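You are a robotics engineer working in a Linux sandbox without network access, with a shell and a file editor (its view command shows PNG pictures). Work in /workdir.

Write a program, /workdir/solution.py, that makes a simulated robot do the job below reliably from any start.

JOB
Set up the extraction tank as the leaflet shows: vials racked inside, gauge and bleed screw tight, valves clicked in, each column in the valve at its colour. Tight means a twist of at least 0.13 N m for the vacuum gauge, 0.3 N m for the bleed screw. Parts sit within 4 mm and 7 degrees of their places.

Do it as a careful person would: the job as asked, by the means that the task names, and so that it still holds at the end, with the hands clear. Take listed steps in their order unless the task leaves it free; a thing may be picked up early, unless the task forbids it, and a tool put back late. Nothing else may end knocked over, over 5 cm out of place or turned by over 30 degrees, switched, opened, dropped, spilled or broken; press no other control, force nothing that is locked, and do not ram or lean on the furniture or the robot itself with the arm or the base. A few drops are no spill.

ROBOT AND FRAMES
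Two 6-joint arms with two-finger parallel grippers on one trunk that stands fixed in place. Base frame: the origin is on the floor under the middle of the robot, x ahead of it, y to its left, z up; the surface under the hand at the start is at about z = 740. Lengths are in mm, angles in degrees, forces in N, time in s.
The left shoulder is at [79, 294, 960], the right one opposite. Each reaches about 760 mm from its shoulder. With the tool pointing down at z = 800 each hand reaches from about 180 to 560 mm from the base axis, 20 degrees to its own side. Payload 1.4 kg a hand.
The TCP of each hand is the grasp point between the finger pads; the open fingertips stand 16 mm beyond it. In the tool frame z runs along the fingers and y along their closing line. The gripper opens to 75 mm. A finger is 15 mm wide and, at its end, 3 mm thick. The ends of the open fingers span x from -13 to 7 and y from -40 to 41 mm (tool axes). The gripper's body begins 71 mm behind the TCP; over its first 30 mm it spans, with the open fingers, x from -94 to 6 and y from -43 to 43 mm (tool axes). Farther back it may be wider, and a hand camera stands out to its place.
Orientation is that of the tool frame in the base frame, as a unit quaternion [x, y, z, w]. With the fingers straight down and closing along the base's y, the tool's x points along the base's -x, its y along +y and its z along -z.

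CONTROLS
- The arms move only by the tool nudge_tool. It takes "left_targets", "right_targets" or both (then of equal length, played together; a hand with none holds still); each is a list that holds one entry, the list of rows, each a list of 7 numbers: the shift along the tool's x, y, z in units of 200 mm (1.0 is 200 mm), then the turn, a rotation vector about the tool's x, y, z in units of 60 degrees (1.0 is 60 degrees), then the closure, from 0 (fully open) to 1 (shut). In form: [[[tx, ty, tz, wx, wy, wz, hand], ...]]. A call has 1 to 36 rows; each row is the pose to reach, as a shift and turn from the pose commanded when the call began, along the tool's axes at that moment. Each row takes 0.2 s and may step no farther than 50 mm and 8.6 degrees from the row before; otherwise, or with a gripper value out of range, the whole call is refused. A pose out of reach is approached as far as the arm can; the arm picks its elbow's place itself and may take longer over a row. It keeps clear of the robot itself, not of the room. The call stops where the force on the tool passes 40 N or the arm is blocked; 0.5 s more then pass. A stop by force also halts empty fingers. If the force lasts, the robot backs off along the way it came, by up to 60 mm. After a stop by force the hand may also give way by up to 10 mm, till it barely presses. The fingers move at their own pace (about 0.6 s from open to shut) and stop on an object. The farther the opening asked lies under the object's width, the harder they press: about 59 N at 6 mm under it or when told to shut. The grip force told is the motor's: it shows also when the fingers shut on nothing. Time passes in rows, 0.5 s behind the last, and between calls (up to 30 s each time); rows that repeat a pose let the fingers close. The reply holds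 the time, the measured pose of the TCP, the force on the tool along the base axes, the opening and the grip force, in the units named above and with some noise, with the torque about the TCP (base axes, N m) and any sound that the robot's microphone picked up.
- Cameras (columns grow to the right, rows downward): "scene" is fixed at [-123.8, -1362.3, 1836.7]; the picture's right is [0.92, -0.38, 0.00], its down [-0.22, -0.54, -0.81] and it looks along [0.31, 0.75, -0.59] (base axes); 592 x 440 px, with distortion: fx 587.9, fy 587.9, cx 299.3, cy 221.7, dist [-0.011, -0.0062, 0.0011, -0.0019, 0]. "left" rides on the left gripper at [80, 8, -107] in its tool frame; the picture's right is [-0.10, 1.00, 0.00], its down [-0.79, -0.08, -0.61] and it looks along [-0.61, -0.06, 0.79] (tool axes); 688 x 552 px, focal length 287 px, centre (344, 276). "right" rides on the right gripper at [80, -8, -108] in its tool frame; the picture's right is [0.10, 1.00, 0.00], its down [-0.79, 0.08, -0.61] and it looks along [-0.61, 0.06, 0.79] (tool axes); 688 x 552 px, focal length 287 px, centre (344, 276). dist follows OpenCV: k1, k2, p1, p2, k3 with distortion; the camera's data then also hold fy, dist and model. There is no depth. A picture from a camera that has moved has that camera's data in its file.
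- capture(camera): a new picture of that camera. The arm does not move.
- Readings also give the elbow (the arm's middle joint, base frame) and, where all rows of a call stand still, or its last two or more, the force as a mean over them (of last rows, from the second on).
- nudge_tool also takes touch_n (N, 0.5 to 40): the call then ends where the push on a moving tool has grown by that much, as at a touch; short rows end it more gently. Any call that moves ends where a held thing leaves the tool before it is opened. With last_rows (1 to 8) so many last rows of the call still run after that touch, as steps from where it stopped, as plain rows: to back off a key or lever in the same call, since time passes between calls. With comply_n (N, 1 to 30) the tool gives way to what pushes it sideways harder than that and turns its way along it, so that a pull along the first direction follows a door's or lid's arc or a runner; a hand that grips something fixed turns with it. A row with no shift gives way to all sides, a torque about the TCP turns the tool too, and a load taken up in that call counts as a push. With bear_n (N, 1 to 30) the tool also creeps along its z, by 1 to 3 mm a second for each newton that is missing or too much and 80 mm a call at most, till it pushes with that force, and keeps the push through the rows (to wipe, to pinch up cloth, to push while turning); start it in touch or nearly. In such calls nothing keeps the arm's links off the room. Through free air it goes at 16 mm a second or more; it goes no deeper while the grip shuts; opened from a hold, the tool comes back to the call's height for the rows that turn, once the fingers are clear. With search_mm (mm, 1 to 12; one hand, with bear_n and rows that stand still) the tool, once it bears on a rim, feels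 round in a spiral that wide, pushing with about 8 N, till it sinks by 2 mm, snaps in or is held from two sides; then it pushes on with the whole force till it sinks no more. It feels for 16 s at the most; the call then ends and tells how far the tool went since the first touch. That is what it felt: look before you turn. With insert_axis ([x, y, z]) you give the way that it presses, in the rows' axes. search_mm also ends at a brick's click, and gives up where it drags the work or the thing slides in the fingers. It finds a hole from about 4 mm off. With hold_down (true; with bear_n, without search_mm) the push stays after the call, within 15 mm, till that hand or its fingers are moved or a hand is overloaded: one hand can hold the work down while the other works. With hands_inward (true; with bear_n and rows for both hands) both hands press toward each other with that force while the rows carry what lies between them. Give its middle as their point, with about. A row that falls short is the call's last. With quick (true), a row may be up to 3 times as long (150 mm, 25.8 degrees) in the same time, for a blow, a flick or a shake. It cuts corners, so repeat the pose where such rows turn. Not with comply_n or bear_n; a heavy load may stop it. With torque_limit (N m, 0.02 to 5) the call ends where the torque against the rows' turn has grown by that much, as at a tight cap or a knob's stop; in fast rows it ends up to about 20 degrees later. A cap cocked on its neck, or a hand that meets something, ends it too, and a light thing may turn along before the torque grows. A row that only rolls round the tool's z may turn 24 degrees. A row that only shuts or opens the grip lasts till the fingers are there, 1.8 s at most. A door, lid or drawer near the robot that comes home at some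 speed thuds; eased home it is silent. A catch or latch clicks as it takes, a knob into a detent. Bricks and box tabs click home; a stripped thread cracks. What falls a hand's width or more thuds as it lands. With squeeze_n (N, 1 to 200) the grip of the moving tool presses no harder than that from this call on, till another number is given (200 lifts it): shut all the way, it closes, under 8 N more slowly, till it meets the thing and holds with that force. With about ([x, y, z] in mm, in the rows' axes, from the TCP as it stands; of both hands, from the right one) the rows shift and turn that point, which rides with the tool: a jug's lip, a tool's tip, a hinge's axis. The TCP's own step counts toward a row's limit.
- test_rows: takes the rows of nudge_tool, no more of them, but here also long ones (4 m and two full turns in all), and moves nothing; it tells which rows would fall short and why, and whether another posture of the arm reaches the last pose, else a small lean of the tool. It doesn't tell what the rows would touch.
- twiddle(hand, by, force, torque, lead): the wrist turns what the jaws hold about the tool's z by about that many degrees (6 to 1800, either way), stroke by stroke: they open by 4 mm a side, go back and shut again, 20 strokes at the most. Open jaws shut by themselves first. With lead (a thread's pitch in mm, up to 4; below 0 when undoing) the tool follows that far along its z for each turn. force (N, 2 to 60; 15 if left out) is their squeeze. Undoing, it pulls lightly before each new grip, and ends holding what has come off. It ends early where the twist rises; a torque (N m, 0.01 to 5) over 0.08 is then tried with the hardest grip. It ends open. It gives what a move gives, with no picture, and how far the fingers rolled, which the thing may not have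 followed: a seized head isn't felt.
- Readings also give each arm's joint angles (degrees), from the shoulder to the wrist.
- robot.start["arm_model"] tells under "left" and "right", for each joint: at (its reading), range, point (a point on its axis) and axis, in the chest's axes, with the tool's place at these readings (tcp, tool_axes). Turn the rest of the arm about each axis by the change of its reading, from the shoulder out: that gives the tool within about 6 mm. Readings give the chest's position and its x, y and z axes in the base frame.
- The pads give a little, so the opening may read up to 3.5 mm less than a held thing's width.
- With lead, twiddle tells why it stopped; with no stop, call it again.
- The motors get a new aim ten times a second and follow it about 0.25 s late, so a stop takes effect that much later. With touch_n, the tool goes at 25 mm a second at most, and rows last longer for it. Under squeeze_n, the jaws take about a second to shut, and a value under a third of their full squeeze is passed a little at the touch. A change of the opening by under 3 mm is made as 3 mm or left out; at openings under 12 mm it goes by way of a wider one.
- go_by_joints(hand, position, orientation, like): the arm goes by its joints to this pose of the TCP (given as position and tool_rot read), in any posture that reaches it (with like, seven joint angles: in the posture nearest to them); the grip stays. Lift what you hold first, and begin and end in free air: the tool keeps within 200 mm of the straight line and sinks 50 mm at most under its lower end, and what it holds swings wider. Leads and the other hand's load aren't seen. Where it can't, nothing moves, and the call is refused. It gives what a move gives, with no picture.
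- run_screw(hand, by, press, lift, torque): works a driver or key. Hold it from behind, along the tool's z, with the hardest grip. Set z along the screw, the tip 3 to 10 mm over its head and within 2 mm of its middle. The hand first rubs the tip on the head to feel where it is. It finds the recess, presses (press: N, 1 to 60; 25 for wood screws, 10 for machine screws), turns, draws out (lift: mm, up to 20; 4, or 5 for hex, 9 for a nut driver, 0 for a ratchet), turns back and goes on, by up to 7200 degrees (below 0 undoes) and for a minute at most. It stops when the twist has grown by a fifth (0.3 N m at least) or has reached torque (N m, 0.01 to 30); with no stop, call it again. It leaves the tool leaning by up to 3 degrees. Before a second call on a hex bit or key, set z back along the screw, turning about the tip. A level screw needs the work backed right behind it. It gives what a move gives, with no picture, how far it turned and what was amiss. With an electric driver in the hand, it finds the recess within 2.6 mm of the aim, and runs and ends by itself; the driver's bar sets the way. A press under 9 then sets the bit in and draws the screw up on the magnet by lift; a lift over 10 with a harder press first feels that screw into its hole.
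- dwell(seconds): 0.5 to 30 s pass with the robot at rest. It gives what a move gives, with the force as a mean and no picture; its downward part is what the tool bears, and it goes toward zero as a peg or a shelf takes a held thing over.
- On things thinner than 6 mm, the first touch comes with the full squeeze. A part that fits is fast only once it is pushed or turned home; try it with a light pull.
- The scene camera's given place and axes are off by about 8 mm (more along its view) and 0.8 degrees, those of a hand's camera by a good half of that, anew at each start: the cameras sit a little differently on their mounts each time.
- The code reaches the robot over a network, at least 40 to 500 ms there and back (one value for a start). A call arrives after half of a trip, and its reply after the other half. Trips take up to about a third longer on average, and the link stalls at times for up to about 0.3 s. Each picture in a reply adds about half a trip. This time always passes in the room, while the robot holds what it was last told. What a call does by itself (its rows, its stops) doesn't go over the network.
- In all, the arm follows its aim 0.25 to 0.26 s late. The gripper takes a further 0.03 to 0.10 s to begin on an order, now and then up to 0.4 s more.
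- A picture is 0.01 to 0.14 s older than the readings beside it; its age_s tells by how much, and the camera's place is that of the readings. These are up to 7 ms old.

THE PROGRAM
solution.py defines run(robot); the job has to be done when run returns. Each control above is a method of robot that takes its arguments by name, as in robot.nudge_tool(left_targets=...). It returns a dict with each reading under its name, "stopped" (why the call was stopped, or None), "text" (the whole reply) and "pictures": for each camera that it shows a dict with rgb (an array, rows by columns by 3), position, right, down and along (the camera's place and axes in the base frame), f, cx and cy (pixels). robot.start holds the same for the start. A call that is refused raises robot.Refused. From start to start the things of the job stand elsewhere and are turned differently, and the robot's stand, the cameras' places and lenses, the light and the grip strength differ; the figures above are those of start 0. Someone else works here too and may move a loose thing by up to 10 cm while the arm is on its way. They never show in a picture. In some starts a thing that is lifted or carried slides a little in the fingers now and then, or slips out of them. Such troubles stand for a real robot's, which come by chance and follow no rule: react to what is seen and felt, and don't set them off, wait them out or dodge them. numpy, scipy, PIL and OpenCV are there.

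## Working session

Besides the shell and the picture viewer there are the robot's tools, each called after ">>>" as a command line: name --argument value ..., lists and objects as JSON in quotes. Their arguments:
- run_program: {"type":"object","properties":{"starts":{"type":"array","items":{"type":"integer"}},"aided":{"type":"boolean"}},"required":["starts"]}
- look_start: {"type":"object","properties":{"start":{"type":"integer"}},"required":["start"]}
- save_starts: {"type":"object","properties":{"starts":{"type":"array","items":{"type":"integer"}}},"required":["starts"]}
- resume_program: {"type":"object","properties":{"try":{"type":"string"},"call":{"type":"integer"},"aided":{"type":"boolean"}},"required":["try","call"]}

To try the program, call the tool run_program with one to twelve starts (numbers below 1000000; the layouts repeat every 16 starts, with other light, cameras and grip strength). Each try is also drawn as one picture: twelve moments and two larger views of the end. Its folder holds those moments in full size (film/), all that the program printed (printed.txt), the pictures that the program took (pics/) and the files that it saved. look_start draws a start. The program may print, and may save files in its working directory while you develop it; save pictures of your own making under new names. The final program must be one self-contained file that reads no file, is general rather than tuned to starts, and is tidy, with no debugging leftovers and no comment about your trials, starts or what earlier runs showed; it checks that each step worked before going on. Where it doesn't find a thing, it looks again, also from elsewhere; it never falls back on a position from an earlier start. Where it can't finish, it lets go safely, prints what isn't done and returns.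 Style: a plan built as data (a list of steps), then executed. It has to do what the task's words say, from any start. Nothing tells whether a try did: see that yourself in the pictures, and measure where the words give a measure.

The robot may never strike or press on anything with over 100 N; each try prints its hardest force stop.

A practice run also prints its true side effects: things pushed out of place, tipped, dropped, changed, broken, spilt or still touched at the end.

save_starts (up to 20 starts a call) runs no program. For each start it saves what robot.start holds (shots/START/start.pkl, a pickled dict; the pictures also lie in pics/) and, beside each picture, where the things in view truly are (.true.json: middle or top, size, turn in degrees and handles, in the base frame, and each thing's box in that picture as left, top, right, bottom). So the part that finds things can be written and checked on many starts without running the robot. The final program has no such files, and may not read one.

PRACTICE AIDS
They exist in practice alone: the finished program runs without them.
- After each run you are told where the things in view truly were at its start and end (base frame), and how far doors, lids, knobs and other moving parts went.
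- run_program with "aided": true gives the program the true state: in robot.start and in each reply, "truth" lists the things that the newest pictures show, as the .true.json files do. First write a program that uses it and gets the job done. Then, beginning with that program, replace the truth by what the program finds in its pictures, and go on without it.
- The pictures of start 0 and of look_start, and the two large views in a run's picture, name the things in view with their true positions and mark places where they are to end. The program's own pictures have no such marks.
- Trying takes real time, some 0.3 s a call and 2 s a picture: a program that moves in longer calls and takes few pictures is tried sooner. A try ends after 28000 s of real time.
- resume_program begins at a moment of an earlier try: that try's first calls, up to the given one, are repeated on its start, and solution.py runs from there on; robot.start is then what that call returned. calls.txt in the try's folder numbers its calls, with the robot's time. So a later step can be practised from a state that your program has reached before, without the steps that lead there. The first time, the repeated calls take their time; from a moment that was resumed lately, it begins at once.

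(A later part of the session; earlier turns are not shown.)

```bash
cd /workdir; cat src/a_motion.py src/b_shapes.py
```

```text
from collections import namedtuple
from functools import cached_property, lru_cache

import cv2
import numpy as np
from scipy.spatial.transform import Rotation

UP = np.array([0.0, 0.0, 1.0])
BENCH = 740.0
JOINTS = [0, 1, 3, 4, 5, 6]
SPRINGS = np.array([80.0, 80.0, 80.0, 10.0, 10.0, 10.0])     # N m per radian
DEAD_BAND = np.radians([0.43, 0.86, 0.6, 0.6, 0.4, 0.52])    # first guess, refined while moving
BACKLASH = np.radians([0.15, 0.06, 0.0, 0.05, 0.08, 0.06])
LINK_MASSES = [1.5, 1.0, 0.45, 0.4, 0.7]
FULL_OPENING = 75.0


class Trouble(Exception):
    """A step did not work as it should."""


# ---------------------------------------------------------------- geometry

def unit(v):
    v = np.asarray(v, float)
    return v / np.maximum(np.linalg.norm(v, axis=-1, keepdims=True), 1e-12)


def norm(v):
    return float(np.linalg.norm(v))


def cross(a, b):
    return np.array([a[1] * b[2] - a[2] * b[1], a[2] * b[0] - a[0] * b[2], a[0] * b[1] - a[1] * b[0]])


def angle_about(axis, a, b):
    """The turn in radians about a unit axis that takes a toward b."""
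    return np.arctan2(axis @ cross(a, b), a @ b - (a @ axis) * (b @ axis))


def turn(v):
    return cv2.Rodrigues(np.asarray(v, float))[0]


def turn_of(R):
    return Rotation.from_matrix(R).as_rotvec()


def frame(p=(0, 0, 0), R=np.eye(3)):
    T = np.eye(4)
    T[:3, :3], T[:3, 3] = R, p
    return T


def inverse(T):
    return frame(-T[:3, :3].T @ T[:3, 3], T[:3, :3].T)


def apply(T, points):
    return np.asarray(points, float) @ T[:3, :3].T + T[:3, 3]


def shifted(T, d):
    return frame(T[:3, 3] + d, T[:3, :3])


def blend(A, B, s):
    return frame(A[:3, 3] + s * (B[:3, 3] - A[:3, 3]),
                 turn(s * turn_of(B[:3, :3] @ A[:3, :3].T)) @ A[:3, :3])


def gap(A, B):
    """Distance in mm and angle in degrees between two frames."""
    return norm(A[:3, 3] - B[:3, 3]), np.degrees(norm(turn_of(A[:3, :3] @ B[:3, :3].T)))


def spin(degrees):
    return turn([0, 0, np.radians(degrees)])


def heading(v):
    return float(np.degrees(np.arctan2(v[1], v[0])))


def wrap(degrees, period=360.0):
    return (degrees + period / 2) % period - period / 2


def tool(p, yaw=0.0, pitch=0.0):
    """Tool frame that faces along yaw; pitch 0 points down, 90 points level. The pads stay upright."""
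    return frame(p, spin(yaw) @ turn([0, -np.radians(pitch), 0]) @ np.diag([-1.0, 1.0, -1.0]))


# ---------------------------------------------------------------- arms

class Chain:
    """Kinematics of one arm."""

    def __init__(self, model, chest):
        self.at = np.radians(np.array(model["at"])[JOINTS])
        self.low, self.high = np.radians(np.array(model["range"])[JOINTS]).T
        self.points = np.array(model["point"])[JOINTS] + chest
        self.axes = unit(np.array(model["axis"])[JOINTS])
        axes = Rotation.from_matrix(np.array(model["tool_axes"]).T).as_matrix()
        self.home = frame(np.array(model["tcp"]) + chest, axes)
        self.home_wrist = self.points[4] + self.axes[4] * (self.axes[4] @ (self.points[5] - self.points[4]))
        self.wrist = apply(inverse(self.home), self.home_wrist)
        self.low[2] = self.at[2] - angle_about(self.axes[1], *np.diff(self.points[1:4], axis=0))    # elbow straight

    def forward(self, q):
        """The tool frame, and a point on and the direction of each joint's axis."""
        R, t = np.eye(3), np.zeros(3)
        points, axes = np.empty((6, 3)), np.empty((6, 3))
        for j in range(6):
            points[j], axes[j] = R @ self.points[j] + t, R @ self.axes[j]
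            R = R @ turn(self.axes[j] * (q[j] - self.at[j]))
            t = points[j] - R @ self.points[j]
        return frame(t, R) @ self.home, points, axes

    def jacobian(self, q):
        T, points, axes = self.forward(q)
        return np.vstack([np.cross(axes, T[:3, 3] - points).T, axes.T])

    def solve(self, T):
        """Joint angles with the elbow up for a tool frame, whatever their ranges; None if it is too far."""
        (post, shoulder, elbow, knee), (pan, pitch, _, _, bend, roll) = self.points[:4], self.axes
        wrist = apply(T, self.wrist)
        first = angle_about(pan, self.home_wrist - post, wrist - post)
        back = turn(-first * pan)
        R, wrist = back @ T[:3, :3] @ self.home[:3, :3].T, post + back @ (wrist - post)
        fifth = np.arccos(np.clip(pitch @ R @ roll * np.sign(pitch @ cross(roll, bend)), -1, 1)) - self.at[4]
        total = angle_about(pitch, turn(fifth * bend) @ roll, R @ roll)
        sixth = angle_about(roll, pitch, (turn(total * pitch) @ turn(fifth * bend)).T @ R @ pitch)
        span = wrist - turn(total * pitch) @ (self.home_wrist - knee) - shoulder
        upper, lower = elbow - shoulder, knee - elbow
        cosine = (span @ span - upper @ upper - lower @ lower) / (2 * norm(upper) * norm(lower))
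        if abs(cosine) > 1:
            return None
        third = np.arccos(cosine) + self.low[2] - self.at[2]
        second = angle_about(pitch, upper + turn(third * pitch) @ lower, span)
        return wrap(self.at + [first, second, third, total - second - third, fifth, sixth], 2 * np.pi)

    def weight_torques(self, q):
        T, points, axes = self.forward(q)
        centres = np.array([(points[1] + points[2]) / 2, (points[2] + points[3]) / 2,
                            (points[3] + points[4]) / 2, points[4], points[5] + 30 * T[:3, 2]])
        moments = np.array(LINK_MASSES)[:, None] * centres
        torques = np.zeros(6)
        for j in range(1, 6):
            lever = moments[j - 1:].sum(0) - sum(LINK_MASSES[j - 1:]) * points[j]
            torques[j] = -9.81e-3 * (lever[1] * axes[j, 0] - lever[0] * axes[j, 1])
        return torques


class Drive:
    """Moves one arm by joint paths and makes up for its soft, sticky joints."""

    def __init__(self, name, start):
        self.name = name
        self.chain = Chain(start["arm_model"][name], np.array([0.0, 0.0, round(start["chest position"][2])]))
        self.closure = max(0.0, 1 - start[name + "_opening"] / FULL_OPENING)
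        self.q = None
        self.read(start)
        self.lag = np.stack([np.zeros(6), DEAD_BAND], 1)          # per joint: bias and half dead band
        self.lag_cov = np.array([np.diag([0.01 ** 2, (0.4 * w) ** 2]) for w in DEAD_BAND])
        self.anchor()

    def read(self, reply):
        name = self.name
        self.told = frame(reply[name + "_position"], Rotation.from_quat(reply[name + "_tool_rot"]).as_matrix())
        rough = np.radians(np.array(reply[name + "_joint angles"])[JOINTS])
        T = self.chain.forward(rough)[0]
        J = self.chain.jacobian(rough) * np.array([10, 10, 10, 1e3, 1e3, 1e3])[:, None]
        error = np.r_[10 * (self.told[:3, 3] - T[:3, 3]), 1e3 * turn_of(self.told[:3, :3] @ T[:3, :3].T)]
        self.motors = rough + np.linalg.solve(J.T @ J + 1e6 * np.eye(6), J.T @ error)
        self.trail(self.motors if self.q is None else self.q)
        self.opening = reply[name + "_opening"]
        self.grip_force = reply[name + "_grip_force"]
        self.force = np.array(reply[name + "_contact_force"])
        self.torque = np.array(reply[name + "_ft_torque"])

    def trail(self, before):
        """The joints stay where they were before, as far as the gears' backlash lets them."""
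        self.q = np.clip(before, self.motors - BACKLASH, self.motors + BACKLASH)

    def anchor(self):
        """Takes the command to be where the arm is, after a call that moved it by itself."""
        self.aim = self.motors.copy()
        self.way = np.zeros(6)
        self.lag[:, 0] = 0
        self.unsettle(0.015)

    def unsettle(self, radians):
        self.lag_cov[:, 0, 0] += radians ** 2

    def aims(self, path, wrench=None):
        """Commanded joint angles that make the arm follow a path while it pushes with a wrench."""
        out, way, mark = [], self.way.copy(), self.q.copy()
        for k, q in enumerate(path):
            moving = np.abs(q - mark) > np.radians(0.04)
            way[moving] = np.sign(q - mark)[moving]
            mark[moving] = q[moving]
            aim = q + self.lag[:, 0] + self.lag[:, 1] * way
            if wrench is not None:
                aim = aim + self.chain.jacobian(q).T @ (wrench[k] * [1e-3, 1e-3, 1e-3, 1, 1, 1]) / SPRINGS
            out.append(np.clip(aim, self.chain.low + 0.004, self.chain.high - 0.004))
        return out, way

    def learn(self, before):
        """Updates the friction model from where a move through free air has ended."""
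        travel = np.abs(self.q - before).max()
        for j in range(6):
            P = self.lag_cov[j] + np.diag([(0.0012 + 0.012 * min(travel, 1.0)) ** 2, 0.0003 ** 2])
            h = np.array([1.0, self.way[j]])
            gain = P @ h / (h @ P @ h + 0.0006 ** 2)
            self.lag[j] += gain * (self.aim[j] - self.q[j] - h @ self.lag[j])
            self.lag[j, 1] = np.clip(self.lag[j, 1], 0.2 * DEAD_BAND[j], 2.5 * DEAD_BAND[j])
            self.lag_cov[j] = P - np.outer(gain, h @ P)

    def row(self, origin, aim):
        T = origin @ self.chain.forward(aim)[0]
        return [float(v) for v in np.r_[T[:3, 3] / 200, np.degrees(turn_of(T[:3, :3])) / 60, self.closure]]


class Body:
    """Both arms, and the calls that move them."""

    def __init__(self, robot):
        self.robot = robot
        self.drives = {name: Drive(name, robot.start) for name in ("left", "right")}
        self.heard = ""

    def take(self, reply):
        for drive in self.drives.values():
            drive.read(reply)
        self.heard = reply["text"]
        return reply

    def readings(self):
        return {name: (drive.q, drive.opening) for name, drive in self.drives.items()}

    def send(self, aims, **options):
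        """Plays commanded joint paths of equal length; says whether they ran to their end."""
        drives = [self.drives[name] for name in aims]
        rows = {drive.name: [] for drive in drives}
        last = {drive.name: drive.aim for drive in drives}
        for k in range(len(aims[drives[0].name])):
            steps = [gap(d.chain.forward(last[d.name])[0], d.chain.forward(aims[d.name][k])[0]) for d in drives]
            parts = int(max(max(mm / 44, degrees / 7.6) for mm, degrees in steps)) + 1
            for name in rows:
                rows[name] += [last[name] + (aims[name][k] - last[name]) * (i + 1) / parts for i in range(parts)]
                last[name] = aims[name][k]
        heard = ""
        for first in range(0, len(rows[drives[0].name]), 36):
            targets = {}
            for drive in drives:
                origin = inverse(drive.chain.forward(drive.aim)[0])
                batch = rows[drive.name][first:first + 36]
                targets[drive.name + "_targets"] = [[drive.row(origin, aim) for aim in batch]]
                drive.aim = batch[-1]
            reply = self.take(self.robot.nudge_tool(**targets, **options))
            self.heard = heard = heard + reply["text"]
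            if reply["stopped"] or "reach" in reply["text"]:
                for drive in drives:
                    drive.anchor()
                return False
        return True

    def follow(self, paths, wrenches=None, free=True, **options):
        """Moves along joint paths (one per arm, one entry per row)."""
        count = max(len(path) for path in paths.values())
        aims, before = {}, {}
        for name, path in paths.items():
            drive = self.drives[name]
            before[name] = drive.q
            aims[name], drive.way = drive.aims(path, (wrenches or {}).get(name))
            aims[name] += [aims[name][-1]] * (count - len(path))
        done = self.send(aims, **options)
        for name, path in paths.items() if done else ():
            drive, came = self.drives[name], before[name].copy()
            for q in path:
                came = np.where(np.abs(q - path[-1]) > np.radians(1), q, came)
            drive.trail(came)
            if free:
                drive.learn(before[name])
        return done

# ---------------------------------------------------------------- shapes

# Colours of upward faces, as multiples of the bench's colour.
TONES = {
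    "black": (0.39, 0.4, 0.42), "hole": (0.18, 0.18, 0.18), "white": (1.45, 1.45, 1.47), "grey": (1.22, 1.25, 1.28),
    "floor": (1.06, 1.14, 1.13), "slate": (0.72, 0.78, 0.88), "teal": (0.53, 0.8, 0.95), "brown": (0.64, 0.42, 0.33),
    "brass": (1.2, 0.93, 0.3), "red": (1.21, 0.47, 0.45), "yellow": (1.41, 1.18, 0.39), "green": (0.44, 0.96, 0.57),
    "blue": (0.43, 0.7, 1.33), "purple": (0.81, 0.53, 1.1), "glass": None,
}
COLOURS = ["red", "yellow", "green", "blue", "purple"]
PITCH = 34.0                                      # between ports, and between the rack's holes
SLOTS = [PITCH * (k - 2) for k in range(5)]
STORES = [48.0 * (k - 2) for k in range(5)]       # holes of the strips that the small parts come in
STUD = 111.6
FACES = [(0, 1, 2), (4, 5, 6), (0, 1, 4), (2, 3, 6), (0, 2, 4), (1, 3, 5)]
SEAMS = [(a, a | bit) for a in range(8) for bit in (1, 2, 4) if not a & bit]


def brick(x, y, z, tone):
    """A box; a single number stands for a half width."""
    x, y = [(-v, v) if np.isscalar(v) else v for v in (x, y)]
    return np.array([[a, b, c] for a in x for b in y for c in z], float), tone


def rod(radius, z, tone, x=0.0):
    return np.array([x, 0.0, radius, *z]), tone


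def walls(x, y, thickness, z, tone):
    return [brick(x, sorted((s * y, s * (y - thickness))), z, tone) for s in (-1, 1)] + \
           [brick(sorted((s * x, s * (x - thickness))), y - thickness, z, tone) for s in (-1, 1)]


def spaced(a, b, step):
    count = max(1, int(round(norm(b - a) / step)))
    return a + (b - a) * ((np.arange(count) + 0.5) / count)[:, None]


class Shape:
    """A rigid thing made of six-sided bricks and of rods along its z."""

    def __init__(self, *solids, shaded_to=-np.inf):
        self.shaded_to = shaded_to                # edges under this height are lost in the thing's own shadow
        bricks = [(data, tone) for data, tone in solids if data.ndim == 2]
        rods = [(data, tone) for data, tone in solids if data.ndim == 1]
        self.corners = np.array([data for data, _ in bricks]).reshape(-1, 8, 3)
        self.rods = np.array([data for data, _ in rods]).reshape(-1, 5)
        self.opaque = np.array([TONES[tone] is not None for _, tone in bricks], bool)
        self.tones = np.array([TONES[tone] for _, tone in bricks + rods if TONES[tone]])
        a, b, c = (self.corners[:, list(k)] for k in zip(*FACES))
        normals = unit(np.cross(b - a, c - a))
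        normals *= np.sign(((a - self.corners.mean(1, keepdims=True)) * normals).sum(2, keepdims=True))
        self.normals, self.offsets = normals, (normals * a).sum(2)
        ends = [self.rods[:, [0, 1, k]] + self.rods[:, [2]] * [x, y, 0]
                for k in (3, 4) for x, y in ((1, 0), (-1, 0), (0, 1), (0, -1))]
        self.extremes = np.vstack([self.corners.reshape(-1, 3)] + ends)
        self.centre = (self.extremes.min(0) + self.extremes.max(0)) / 2
        self.half = self.extremes.max(0) - self.centre
        self.radius = np.linalg.norm(self.extremes - self.centre, axis=1).max()

    def cast(self, eye, rays):
        """For each unit ray from the eye: how far it goes, and the tone and the normal of what it hits."""
        reach, normals = [], []
        if self.opaque.any():
            faces = self.normals[self.opaque]
            slope = (rays @ faces.reshape(-1, 3).T).reshape(len(rays), -1, 6)
            t = (self.offsets[self.opaque] - faces @ eye) / np.where(np.abs(slope) < 1e-9, 1e-9, slope)
            entering = np.where(slope < 0, t, -np.inf)
            near = entering.max(2)
            reach.append(np.where((near > 0) & (near < np.where(slope >= 0, t, np.inf).min(2)), near, np.inf))
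            normals.append(faces[np.arange(len(faces)), entering.argmax(2)])
        if len(self.rods):
            start, flat = eye[:2] - self.rods[:, :2], rays[:, :2]
            a, b = (flat ** 2).sum(1, keepdims=True) + 1e-12, flat @ start.T
            square = b ** 2 - a * ((start ** 2).sum(1) - self.rods[:, 2] ** 2)
            root = np.sqrt(np.maximum(square, 0))
            caps = (self.rods[:, 3:] - eye[2]) / np.where(np.abs(rays[:, 2]) < 1e-9, 1e-9, rays[:, 2])[:, None, None]
            side = (-b - root) / a
            near, far = np.maximum(side, caps.min(2)), np.minimum((-b + root) / a, caps.max(2))
            reach.append(np.where((square > 0) & (near > 0) & (near < far), near, np.inf))
            radial = np.dstack([(start + side[..., None] * flat[:, None]) / self.rods[:, 2:3], np.zeros_like(side)])
            normals.append(np.where((side < near)[..., None], -np.sign(rays[:, 2])[:, None, None] * UP, radial))
        reach = np.hstack(reach)
        rows, first = np.arange(len(rays)), reach.argmin(1)
        return reach[rows, first], self.tones[first], np.concatenate(normals, 1)[rows, first]

    def edges(self, eye, step):
        """Points and directions of the edges and outlines that may show from the eye."""
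        points, directions = [], []
        for corners, normals, offsets in zip(*(a[self.opaque] for a in (self.corners, self.normals, self.offsets))):
            facing = np.abs(corners @ normals.T - offsets)[:, normals @ eye > offsets] < 1e-3
            flat = abs(corners[1, 2] - corners[0, 2]) < 0.2
            for a, b in SEAMS:
                if (facing[a] & facing[b]).any() and (a & b & 1 or not flat):
                    points.append(spaced(corners[a], corners[b], step))
                    directions.append(np.tile(unit(corners[b] - corners[a]), (len(points[-1]), 1)))
        for x, y, radius, low, high in self.rods:
            angles = np.linspace(0, 2 * np.pi, max(8, int(2 * np.pi * radius / step)), endpoint=False)
            ring = np.c_[np.cos(angles), np.sin(angles), 0 * angles]
            for z in ([high] if high - low < 0.2 else [low, high]):
                points.append([x, y, z] + radius * ring)
                directions.append(np.cross(UP, ring))
            away = eye[:2] - [x, y]
            if high - low > 1 and norm(away) > radius:
                for sign in (-1, 1):
                    angle = np.arctan2(away[1], away[0]) + sign * np.arccos(radius / norm(away))
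                    foot = np.array([x + radius * np.cos(angle), y + radius * np.sin(angle), low])
                    points.append(spaced(foot, foot + (high - low) * UP, step))
                    directions.append(np.tile(UP, (len(points[-1]), 1)))
        points, directions = np.vstack(points), np.vstack(directions)
        return points[points[:, 2] > self.shaded_to], directions[points[:, 2] > self.shaded_to]

    @cached_property
    def cloud(self):
        """Points on the surface, a few millimetres apart."""
        points = []
        for corners in self.corners:
            for a, b, c in FACES:
                u, v = corners[b] - corners[a], corners[c] - corners[a]
                s, t = (w.reshape(-1, 1) for w in np.meshgrid(*(np.linspace(0, 1, int(norm(w) / 8) + 2) for w in (u, v))))
                points.append(corners[a] + s * u + t * v + s * t * (corners[b | c] - corners[b] - v))
        for x, y, radius, low, high in self.rods:
            s, t = np.meshgrid(np.linspace(0, 2 * np.pi, int(0.8 * radius) + 6, endpoint=False),
                               np.linspace(low, high, int((high - low) / 8) + 2))
            points.append(np.c_[x + radius * np.cos(s.ravel()), y + radius * np.sin(s.ravel()), t.ravel()])
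        points = np.vstack(points)
        return points[np.unique(np.round(points / 1.5), axis=0, return_index=True)[1]]

    def distance(self, points):
        """How far each point is from the shape at least; below zero inside."""
        found = [np.full(len(points), np.inf)]
        if len(self.corners):
            beyond = (points @ self.normals.reshape(-1, 3).T).reshape(len(points), -1, 6) - self.offsets
            found.append(beyond.max(2).min(1))
        for x, y, radius, low, high in self.rods:
            found.append(np.maximum(np.hypot(points[:, 0] - x, points[:, 1] - y) - radius,
                                    np.maximum(low - points[:, 2], points[:, 2] - high)))
        return np.min(found, 0)


def decal(z):
    return z, z + 0.1


SHAPES = {
    "tank": Shape(brick(142, 50, (0, 7), "black"), brick(130.2, 39, (7, 12.7), "floor"),
                  *walls(130, 39, 7, (12.7, 92), "glass"), *walls(130.4, 39.2, 7.5, (92, 92.7), "black")),
    "rack": Shape(brick(121, 30, (0, 2.8), "teal"), brick(99.8, 14, (2.8, 9.2), "teal"), brick(99.8, 14, (32, 51.7), "teal"),
                  *[brick(sorted((92.4 * s, 99.8 * s)), 14, (9.2, 32), "teal") for s in (-1, 1)],
                  *[brick(sorted((92.4 * s, 99.8 * s)), 9.6, (51.7, 69.3), "teal") for s in (-1, 1)]),
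    "lid": Shape(brick(122, 31, (0, 6), "black"), brick(130, 39, (6, 11.9), "grey"), brick(126, 15.1, (11.9, 25.6), "grey"),
                 *[brick((x - 12, x + 12), y, decal(11.9), colour)
                   for x, colour in zip(SLOTS, COLOURS) for y in ((-35, -19), (19, 35))],
                 *[rod(3.3, decal(25.6), "hole", x) for x in SLOTS],
                 *[rod(4.8, (25.6, 37), "grey", x) for x in (-STUD, STUD)], shaded_to=10),
    "strip": Shape(brick(117.8, 16, (0, 14), "slate"), *[rod(3.8, decal(14), "hole", x) for x in STORES]),
    "tray": Shape(brick(117.8, 19, (0, 24.3), "slate")),
    "vial": Shape(rod(7.4, (0, 66), "brown"), rod(6.3, decal(66), "hole")),
    "gauge": Shape(rod(9.3, (0, 14.5), "brass"), rod(20, (14.5, 33), "black"), rod(18.2, decal(33), "white")),
    "screw": Shape(rod(9.1, (0, 13.3), "brass"), rod(13, (13.3, 26), "brass")),
    "valve": Shape(rod(3.1, (0, 10), "white"), rod(5.6, (10, 18), "black"), rod(7.2, (18, 32), "black"),
                   rod(3.8, decal(32), "hole")),
    **{colour: Shape(rod(3, (0, 10), "white"), rod(7.4, (10, 23), "white"), rod(7.4, (23, 54.5), colour),
                     rod(7.4, (54.5, 67.7), "white"), rod(9.6, (67.7, 70), "white")) for colour in COLOURS},
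}

TRUNK = Shape(brick((-65, 158), 428, (780, 855), "black"), brick((-70, 10), 40, (855, 1500), "black"),
              *[brick((0, 120), (y - 55, y + 55), (855, 1030), "black") for y in (-300, 300)])

# Cuts through a finger along the tool's z: z, front x, back x, thickness.
FINGER = np.array([[16, 4, -3, 2], [13, 6.5, -6.3, 2.5], [6, 6.5, -12.5, 3.7], [-2, 6.5, -19.1, 5.2],
                   [-12, 6.5, -25.3, 6.8], [-27, 6.5, -34.8, 12.9], [-42, 6.5, -45, 19.3], [-71, 6.5, -94, 24]])


@lru_cache(maxsize=None)
def gripper(opening, side):
    """The hand in its tool frame; side is 1 for the left hand and -1 for the right."""
    fingers = [(np.array([[cut[1 + a], sign * (opening / 2 + b * cut[3]), cut[0]]
                          for a in (0, 1) for b in (0, 1) for cut in pair]), "black")
               for sign in (-1, 1) for pair in zip(FINGER, FINGER[1:])]
    return Shape(*fingers, brick((-94, 7), max(43, opening / 2 + 22), (-101, -71), "black"),
                 brick((-80, 2), opening / 2 + 1, (-71, -62), "black"),
                 rod(33, (-215, -101), "black", -44), brick((69, 92), (-8 * side - 12, -8 * side + 12), (-125, -96), "glass"),
                 brick((-15, 80), 12, (-143, -120), "glass"))
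```

```bash
cd /workdir; cat src/c_sight.py
```

```text
# ---------------------------------------------------------------- what is believed

class Thing:
    """A part, or a camera: its frame within its parent, which is a hand, another thing or nothing."""

    def __init__(self, kind, slot):
        self.kind, self.slot = kind, slot
        self.name = kind + " column" * (kind in COLOURS)
        self.shape = SHAPES.get(kind)
        self.local, self.parent = None, None
        self.lost = self.shape is not None
        self.sunk_to = 0.0                        # the height up to which a holder hides it

    def pose(self):
        return self.local if self.parent is None else self.parent.pose() @ self.local

    def middle(self):
        return apply(self.pose(), self.shape.centre)

    def root(self):
        return self if self.parent is None else self.parent.root()

    def twists(self):
        """How the frame moves (at the base's origin) with each uncertain number."""
        J, R = np.zeros((6, UNKNOWNS)), np.eye(3)
        if self.parent is not None:
            J, R = self.parent.twists(), self.parent.pose()[:3, :3]
        J[:, self.slot] = carried(-self.pose()[:3, 3]) @ np.kron(np.eye(2), R)
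        return J

    def correct(self, step):
        self.local = twisted(self.local, step, self.local[:3, 3])


class Hand:
    """The true tool frame of an arm. Its errors: 6 joint offsets, 6 of play, 2 of sag and 5 of the shoulder's place."""

    def __init__(self, drive, slot):
        self.drive, self.name, self.chain, self.slot = drive, drive.name, drive.chain, slot
        self.side = 1 if self.name == "left" else -1
        self.errors = np.r_[np.zeros(12), SAG, np.zeros(5)]
        self.q, self.opening = drive.q, drive.opening
        self.parent = self.camera = self.held = self.grey = None
        self.cache = (None, None)

    @property
    def shape(self):
        return gripper(round(self.opening), self.side)

    def effects(self, q):
        torques = self.chain.weight_torques(q)
        return np.c_[np.eye(6), np.eye(6), torques * [0, 1, 1, 0, 0, 0], torques * [0, 0, 0, 1, 1, 1]]

    def base(self):
        return twisted(np.eye(4), np.r_[self.errors[14:], 0], self.chain.points[0])

    def forward(self, q):
        """The true tool frame and joint axes for a reading."""
        T, points, axes = self.chain.forward(q + self.effects(q) @ self.errors[:14])
        base = self.base()
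        return base @ T, apply(base, points), axes @ base[:3, :3].T

    def solve(self, T, exact=True):
        """The reading at which the tool truly has a frame; None if it is out of reach."""
        true = self.chain.solve(inverse(self.base()) @ T)
        if true is None:
            return None
        q = true - self.errors[:6]
        if exact:
            q = true - self.effects(q) @ self.errors[:14]
        return q if self.leeway(q) > 0 else None

    def leeway(self, q):
        """How many degrees the tightest joint has left, as it is read and as it truly stands."""
        offsets = self.errors[:6]
        return np.degrees(min((q + np.minimum(offsets, 0) - self.chain.low - STAY_OFF).min(),
                              (self.chain.high - STAY_OFF * [1, 1, 0, 1, 1, 1] - q - np.maximum(offsets, 0)).min()))

    def state(self):
        key = self.q.tobytes() + self.errors.tobytes()
        if key != self.cache[0]:
            self.cache = key, self.forward(self.q)
        return self.cache[1]

    def pose(self):
        return self.state()[0]

    def root(self):
        return self

    def twists(self):
        _, points, axes = self.state()
        J = np.zeros((6, UNKNOWNS))
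        J[:, self.slot] = np.c_[np.vstack([np.cross(points, axes).T, axes.T]) @ self.effects(self.q),
                                carried(-points[0])[:, :5]]
        return J

    def correct(self, step):
        self.errors = self.errors + step


ARM_ERRORS = 19
UNKNOWNS = 2 * ARM_ERRORS + 6 * 26
COARSE = 4                                        # pixels to one of a rendering
PLAY = np.radians([0.07, 0.06, 0.08, 0.12, 0.1, 0.1])
STAY_OFF = np.radians([2, 2, 10, 1.5, 20, 1.5])    # from the joints' ends and from singular postures
SAG = np.radians([0.03, 0.45])                    # per N m, of the big and of the small joints


def carried(offset):
    """Takes a twist to a point that lies at an offset from its own."""
    M = np.eye(6)
    M[:3, 3:] = np.cross(offset, np.eye(3))
    return M


def twisted(T, twist, centre):
    R = turn(twist[3:])
    return frame(centre + twist[:3] + R @ (T[:3, 3] - centre), R @ T[:3, :3])


def spread(mm, degrees):
    """Covariance of a twist from its standard deviations along and about each axis."""
    return np.diag(np.r_[np.broadcast_to(mm, 3), np.radians(np.broadcast_to(degrees, 3))] ** 2)


class Belief:
    """A Kalman filter over the arms' errors, the cameras' mounts and the poses of all parts."""

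    def __init__(self, body, pictures):
        self.cov = np.zeros((UNKNOWNS, UNKNOWNS))
        self.hands = {name: Hand(drive, slice(ARM_ERRORS * k, ARM_ERRORS * (k + 1)))
                      for k, (name, drive) in enumerate(body.drives.items())}
        self.things = []
        self.area = None                          # the corners of the part of the bench that the job takes up
        for name, hand in self.hands.items():
            picture = pictures[name]
            axes = Rotation.from_matrix(np.c_[picture["right"], picture["down"], picture["along"]]).as_matrix()
            hand.camera = self.add("camera")
            hand.camera.local, hand.camera.parent = inverse(hand.drive.told) @ frame(picture["position"], axes), hand
        self.forget_arms()

    def add(self, kind):
        first = 2 * ARM_ERRORS + 6 * len(self.things)
        self.things.append(Thing(kind, slice(first, first + 6)))
        return self.things[-1]

    def known(self):
        return [thing for thing in self.things if thing.shape and not thing.lost]

    def other(self, hand):
        return self.hands["right" if hand.name == "left" else "left"]

    def reset(self, block, cov):
        self.cov[block.slot, :] = self.cov[:, block.slot] = 0
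        self.cov[block.slot, block.slot] = cov

    def forget_arms(self):
        for hand in self.hands.values():
            self.reset(hand, np.diag(np.r_[np.radians([0.8, 0.8, 0.8, 2.8, 1.6, 2.2]), PLAY, 0.6 * SAG,
                                           13, 4, 4, np.radians([0.4, 0.8])] ** 2))
            self.reset(hand.camera, spread([6, 5, 7], 0.6))

    def put(self, thing, T, cov, parent=None, pivot=None):
        """Sets a pose anew; cov is about the pivot and along the parent's axes."""
        thing.local, thing.parent, thing.lost = T if parent is None else inverse(parent.pose()) @ T, parent, False
        self.reset(thing, 0.0)
        self.loosen(thing, cov, thing.middle() if pivot is None else pivot)

    def loosen(self, thing, cov, pivot):
        R = np.eye(3) if thing.parent is None else thing.parent.pose()[:3, :3]
        M = carried((thing.pose()[:3, 3] - pivot) @ R)
        self.cov[thing.slot, thing.slot] += M @ cov @ M.T

    def advance(self, readings):
        """Takes new joint readings and openings; the play fades with the way gone."""
        for name, (q, opening) in readings.items():
            hand = self.hands[name]
            kept = np.exp(-np.abs(q - hand.q).max() / 0.5)
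            play = slice(hand.slot.start + 6, hand.slot.start + 12)
            self.cov[play, :] *= kept
            self.cov[:, play] *= kept
            self.cov[play, play] += np.diag(PLAY ** 2 * (1 - kept ** 2))
            hand.errors = hand.errors * np.r_[np.ones(6), np.full(6, kept), np.ones(7)]
            hand.q, hand.opening = q, opening

    def link(self, thing, seer):
        """How a thing's middle moves against another frame with each uncertain number."""
        return carried(apply(thing.pose(), thing.shape.centre)) @ (thing.twists() - seer.twists())

    def doubt(self, thing, seer):
        H = self.link(thing, seer)
        return H @ self.cov @ H.T

    def slack(self, hand, point):
        """How unsure it is where a point by the known things lies, as a hand's camera sees it."""
        anchors = [thing.twists() for thing in self.known() if thing.parent is None][:1]
        H = carried(point) @ (hand.camera.twists() - sum(anchors))
        return H @ self.cov @ H.T

    def scene(self, without=None):
        things = self.known() + list(self.hands.values())
        return [(thing.shape, thing.pose()) for thing in things if thing is not without] + [(TRUNK, np.eye(4))]

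    def rendering(self, view):
        """Coarse pictures of the depth, the colour and the number of the known things in a view."""
        self.advance(view.readings)
        eye = view.hand.camera.pose()
        grid = np.dstack(np.meshgrid(*(np.arange(0, n, COARSE) + (COARSE - 1) / 2 for n in view.size)))
        rays = view.rays(eye, grid.reshape(-1, 2))
        reach, colour, owner = cast(self.scene(), eye[:3, 3], rays)
        depth = (reach * (rays @ eye[:3, 2])).astype(np.float32).reshape(grid.shape[:2])
        near = cv2.erode(depth, np.ones((5, 5)))
        return np.where(near < 135, near, depth), colour.reshape(*depth.shape, 3).astype(np.float32), owner.reshape(depth.shape)

    def misfit(self, fit):
        """The twist from where a fit saw its thing to where it is believed to be."""
        now, seen = fit.thing.pose(), fit.camera.pose() @ fit.relative
        centre = fit.thing.shape.centre
        return np.r_[apply(now, centre) - apply(seen, centre), turn_of(now[:3, :3] @ seen[:3, :3].T)]

    def surprise(self, fit):
        """Squared Mahalanobis distance between a fit and the belief."""
        weight, pull = fit.information()
        pull = pull - weight @ self.misfit(fit)
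        return float(pull @ np.linalg.pinv(weight + weight @ self.doubt(fit.thing, fit.camera) @ weight, 1e-13) @ pull)

    def update(self, fit):
        total = np.zeros(UNKNOWNS)
        for _ in range(4):
            weight, pull = fit.information()
            H = self.link(fit.thing, fit.camera)
            gain = self.cov @ H.T @ np.linalg.inv(np.eye(6) + weight @ H @ self.cov @ H.T)
            step = gain @ (pull - weight @ (self.misfit(fit) - H @ total)) - total
            total += step
            for block in [*self.hands.values(), *self.things]:
                if block.parent is not None or block.shape is not None and step[block.slot].any():
                    block.correct(step[block.slot])
            if norm((H @ step) * [1, 1, 1, 200, 200, 200]) < 1:
                break
        self.cov -= gain @ weight @ H @ self.cov
        self.cov = (self.cov + self.cov.T) / 2


# ---------------------------------------------------------------- pictures

class View:
    """One picture of a hand camera, in multiples of the bench's colour."""

    def __init__(self, belief, hand, picture, readings):
        self.hand, self.readings = hand, readings
        self.focal, self.middle = picture["f"], np.array([picture["cx"], picture["cy"]]) - 0.5
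        rgb = cv2.GaussianBlur(np.asarray(picture["rgb"], np.float32), (0, 0), 0.7)
        self.size = np.array(rgb.shape[1::-1])
        belief.advance(readings)
        pixels = np.dstack(np.meshgrid(*(np.arange(6, n, 12) for n in self.size))).reshape(-1, 2)
        eye, rays = self.eye()[:3, 3], self.rays(self.eye(), pixels)
        reach = (BENCH - eye[2]) / np.minimum(rays[:, 2], -1e-3)
        bare = (reach < 450) & within_reach(eye + reach[:, None] * rays) & np.isinf(cast(belief.scene(), eye, rays)[0])
        if bare.sum() > 200 or hand.grey is None:
            hand.grey = commonest(rgb[pixels[bare, 1], pixels[bare, 0]], hand.grey)
        self.image = rgb / hand.grey.astype(np.float32)

    def eye(self):
        """The camera's frame when the picture was taken, by what is now known of the arm."""
        return self.hand.forward(self.readings[self.hand.name][0])[0] @ self.hand.camera.local

    def project(self, camera, points):
        local = (points - camera[:3, 3]) @ camera[:3, :3]
        pixels = self.middle + self.focal * local[..., :2] / np.maximum(local[..., 2:], 1.0)
        return pixels, local

    def rays(self, camera, pixels):
        return unit(np.c_[(pixels - self.middle) / self.focal, np.ones(len(pixels))]) @ camera[:3, :3].T

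    def inside(self, pixels, border=4):
        return ((pixels >= border) & (pixels <= self.size - 1 - border)).all(-1)


def sample(image, pixels):
    return cv2.remap(image, pixels.astype(np.float32), None, cv2.INTER_LINEAR, borderMode=cv2.BORDER_REPLICATE)


def commonest(colours, guess=None):
    grey = np.percentile(colours, 60, axis=0) if guess is None else guess
    for width in (0.35, 0.25, 0.15, 0.1):
        near = np.abs(colours / grey - 1).max(1) < width
        grey = np.median(colours[near], axis=0) if near.any() else grey
    return grey


def within_reach(places):
    return (places[:, 0] > 130) & (places[:, 0] < 780) & (np.abs(places[:, 1]) < 720)


def cast(scene, eye, rays):
    """Distance, colour and place in the scene (a list of shapes with frames) of what each ray hits."""
    reach, colour, owner = np.full(len(rays), np.inf), np.ones((len(rays), 3)), np.full(len(rays), -1)
    for k, (shape, T) in enumerate(scene):
        to = apply(T, shape.centre) - eye
        near = np.flatnonzero(to @ to - np.maximum(rays @ to, 0) ** 2 < shape.radius ** 2)
        if len(near):
            t, tone, normal = shape.cast(apply(inverse(T), eye), rays[near] @ T[:3, :3])
            first = t < reach[near]
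            near = near[first]
            reach[near], owner[near] = t[first], k
            colour[near] = tone[first] * (0.67 + 0.33 * normal[first] @ T[2, :3])[:, None]
    return reach, colour, owner


class Fit:
    """Fits the edges of a thing to a picture, starting from a pose with a given doubt."""

    def __init__(self, view, thing, T, doubt, others):
        self.view, self.thing, self.others = view, thing, others
        self.camera = view.hand.camera
        self.eye = self.camera.pose()
        self.T, self.moved = T, np.zeros(6)
        self.support = self.amount = 0.0
        self.doubt = doubt + spread(0.3, 0.1)
        if self.outline() and (not self.search() or self.outline()):
            self.refine()
        self.relative = inverse(self.eye) @ self.T

    def outline(self):
        """Chooses the edge points that show, each with the step of colour expected across it."""
        view, shape, eye = self.view, self.thing.shape, self.eye[:3, 3]
        scale = norm(apply(self.T, shape.centre) - eye) / view.focal
        points, directions = shape.edges(apply(inverse(self.T), eye), scale * (2.2 if shape.radius < 60 else 5))
        points, directions = apply(self.T, points), directions @ self.T[:3, :3].T
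        pixels, local = view.project(self.eye, points)
        along = view.project(self.eye, points + directions)[0] - pixels
        keep = view.inside(pixels) & (local[:, 2] > 30) & (np.linalg.norm(along, axis=1) * scale > 0.25)
        points, pixels, across = points[keep], pixels[keep], unit(along[keep])[:, ::-1] * [1, -1]
        if len(points) < 8:
            return False
        offsets = np.array([0, -1.4, 1.4])[:, None, None]
        scene = [(shape, self.T)] + self.others
        reach, colour, owner = (a.reshape(3, len(points), -1) for a in
                                cast(scene, eye, view.rays(self.eye, (pixels + offsets * across).reshape(-1, 2))))
        depth = np.linalg.norm(points - eye, axis=1)
        wide = cast(self.others, eye, view.rays(self.eye, (pixels + 2.5 * offsets[1:] * across).reshape(-1, 2)))[0]
        self.expect(colour[1], colour[2])
        keep = (reach[0, :, 0] > depth - 0.8) & (wide.reshape(2, -1).min(0) > depth - 6) & (self.size > 1.5)
        keep &= (owner[1:, :, 0] == 0).any(0) & (points[:, 2] > self.thing.sunk_to)
        self.points, self.across = apply(inverse(self.T), points[keep]), across[keep]
        self.expect(colour[1, keep], colour[2, keep])
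        return keep.sum() >= 8

    def expect(self, before, after):
        """Sets the steps of colour in a measure that makes little of light and shade on either side."""
        sides = np.stack([before, after], 2)
        self.whiten = np.linalg.inv(np.linalg.cholesky(0.065 ** 2 * np.eye(3) + 0.1 ** 2 * sides @ sides.transpose(0, 2, 1)))
        step = np.einsum("nij,nj->ni", self.whiten, after - before)
        self.contrast, self.size = unit(step), np.linalg.norm(step, axis=1)
        self.worth, self.brighter = np.minimum(self.size / 4, 1), np.sign((after - before).sum(1))

    def profiles(self, offsets):
        """How sharply the colour steps as expected, at offsets across each edge; and the edges' leverage."""
        points = apply(self.T, self.points)
        pixels, local = self.view.project(self.eye, points)
        lever = np.c_[self.across, -(self.across * local[:, :2]).sum(1) / local[:, 2]] * self.view.focal / local[:, 2:]
        lever = lever @ self.eye[:3, :3].T
        lever = np.c_[lever, np.cross(points - apply(self.T, self.thing.shape.centre), lever)]
        if offsets is None:
            return lever
        places = pixels[:, None] + offsets[:, None] * self.across[:, None]
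        half = 0.8 * self.across[:, None]
        steps = (sample(self.view.image, places + half) - sample(self.view.image, places - half)) @ self.whiten.transpose(0, 2, 1)
        along = np.einsum("ntc,nc->nt", steps, self.contrast)
        stray = np.sqrt(np.maximum((steps ** 2).sum(2) - along ** 2, 0))
        return np.maximum(along - 0.4 * stray, 0) * self.view.inside(places, 1), lever

    def shift(self, twist):
        self.T = twisted(self.T, twist, apply(self.T, self.thing.shape.centre))
        self.moved += twist

    def search(self):
        """Tries many poses within the doubt; says whether the best lies well off the first."""
        root = np.linalg.cholesky(self.doubt + 1e-12 * np.eye(6))
        width = np.percentile(np.linalg.norm(self.profiles(None) @ root, axis=1), 90)
        if width < 0.7:
            return False
        span = min(3 * width + 2, 60)
        step = 0.5 if span < 12 else 1.0
        offsets = np.arange(-span, span, step)
        strength, lever = self.profiles(offsets)
        strength = (strength / (strength + 0.12 * self.size[:, None])).astype(np.float32)
        strength *= self.worth[:, None] * 60 / self.worth.sum()
        some = slice(None, None, len(lever) // 300 + 1)
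        strength, lever = strength[some] * some.step, lever[some] @ root
        random = np.random.default_rng(0)
        best, scatter = np.zeros((1, 6)), 1.2
        while True:
            blur = max(0.25 * scatter * width, 0.5)
            smooth = cv2.GaussianBlur(strength, (2 * int(3 * blur / step) + 1, 1), blur / step) * max(1.0, blur / 1.2)
            tries = np.vstack([best, best[random.integers(len(best), size=700)] + scatter * random.normal(size=(700, 6))])
            at = np.clip((tries @ lever.T + span) / step + 0.5, 0, len(offsets) - 1).astype(int)
            score = smooth[np.arange(len(lever)), at].sum(1) - 0.25 * (tries ** 2).sum(1)
            best = tries[np.argsort(-score)[:12]]
            if scatter * width < 0.8:
                break
            scatter *= 0.6
        self.shift(root @ best[0])
        return np.abs(lever @ best[0]).max() > 2

    def refine(self):
        offsets = np.arange(-3, 3.01, 0.5)
        prior = np.linalg.inv(self.doubt)
        for window in (1.6, 1.2, 1.0, 0.8):
            strength, lever = self.profiles(offsets)
            rows = np.arange(len(strength))
            peak = np.clip((strength * np.exp(-0.5 * (offsets / (1.5 * window)) ** 2)).argmax(1), 2, len(offsets) - 3)
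            for _ in range(2):
                peak = np.clip(peak + np.sign(strength[rows, peak + 1] - strength[rows, peak - 1]).astype(int)
                               * (np.maximum(strength[rows, peak + 1], strength[rows, peak - 1]) > strength[rows, peak]),
                               1, len(offsets) - 2)
            before, top, after = (strength[rows, peak + k] for k in (-1, 0, 1))
            error = offsets[peak] + 0.25 * (after - before) / np.maximum(2 * top - before - after, 1e-6)
            sure = np.clip((top - 0.12) / (0.14 * self.size), 0, 1) * (top >= np.maximum(before, after))
            error = np.clip(error, -3, 3)
            weights = sure * self.worth / (1 + (error / window) ** 2) ** 2 / 0.6 ** 2
            # Blur lets bright parts swell into dark ones; that shared shift is left out of the fit.
            swell = self.brighter * weights / np.sqrt(weights.sum() + 1 / 0.25 ** 2)
            self.weight = lever.T @ (weights[:, None] * lever) - np.outer(swell @ lever, swell @ lever)
            self.pull = lever.T @ (weights * error) - (swell @ lever) * (swell @ error)
            step = np.linalg.solve(self.weight + prior, self.pull - prior @ self.moved)
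            self.shift(step)
            self.pull -= self.weight @ step
        self.errors, self.sure = error - lever @ step, sure
        worth = self.worth ** 2
        self.amount = worth.sum()
        self.support = float((worth * sure * (np.abs(self.errors) < 1.2)).sum() / worth.sum())

    def information(self):
        """The fit as a quadratic in the thing's twist, no sharper than the shapes are true."""
        R = np.kron(np.eye(2), self.camera.pose()[:3, :3] @ self.eye[:3, :3].T)
        soften = np.linalg.inv(np.eye(6) + self.weight @ spread(0.2, 10 / self.thing.shape.radius))
        return R @ soften @ self.weight @ R.T, R @ soften @ self.pull


class FingerFit(Fit):
    """Fits the outline of a hand's own open fingers, which tells how its camera is mounted."""

    def outline(self):
        hand, points, across = self.thing, [], []
        for sign in (-1, 1):
            outer = np.c_[FINGER[:, 1], sign * (hand.opening / 2 + FINGER[:, 3]), FINGER[:, 0]]
            inner = np.c_[FINGER[:, 2], np.full(len(FINGER), sign * hand.opening / 2), FINGER[:, 0]]
            for line, outward in ((outer[1:-1], sign), (inner[1:-2], -sign)):
                for a, b in zip(line, line[1:]):
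                    points.append(spaced(a, b, 1.5))
                    ends = self.view.project(self.eye, apply(self.T, [a, b, a + [0, outward, 0]]))[0]
                    normal = unit(ends[1] - ends[0])[::-1] * [1, -1]
                    across.append(np.tile(normal * np.sign(normal @ (ends[2] - ends[0])), (len(points[-1]), 1)))
        self.points, self.across = np.vstack(points), np.vstack(across)
        self.expect(np.full((len(self.points), 3), 0.4), np.ones((len(self.points), 3)))
        return True
```

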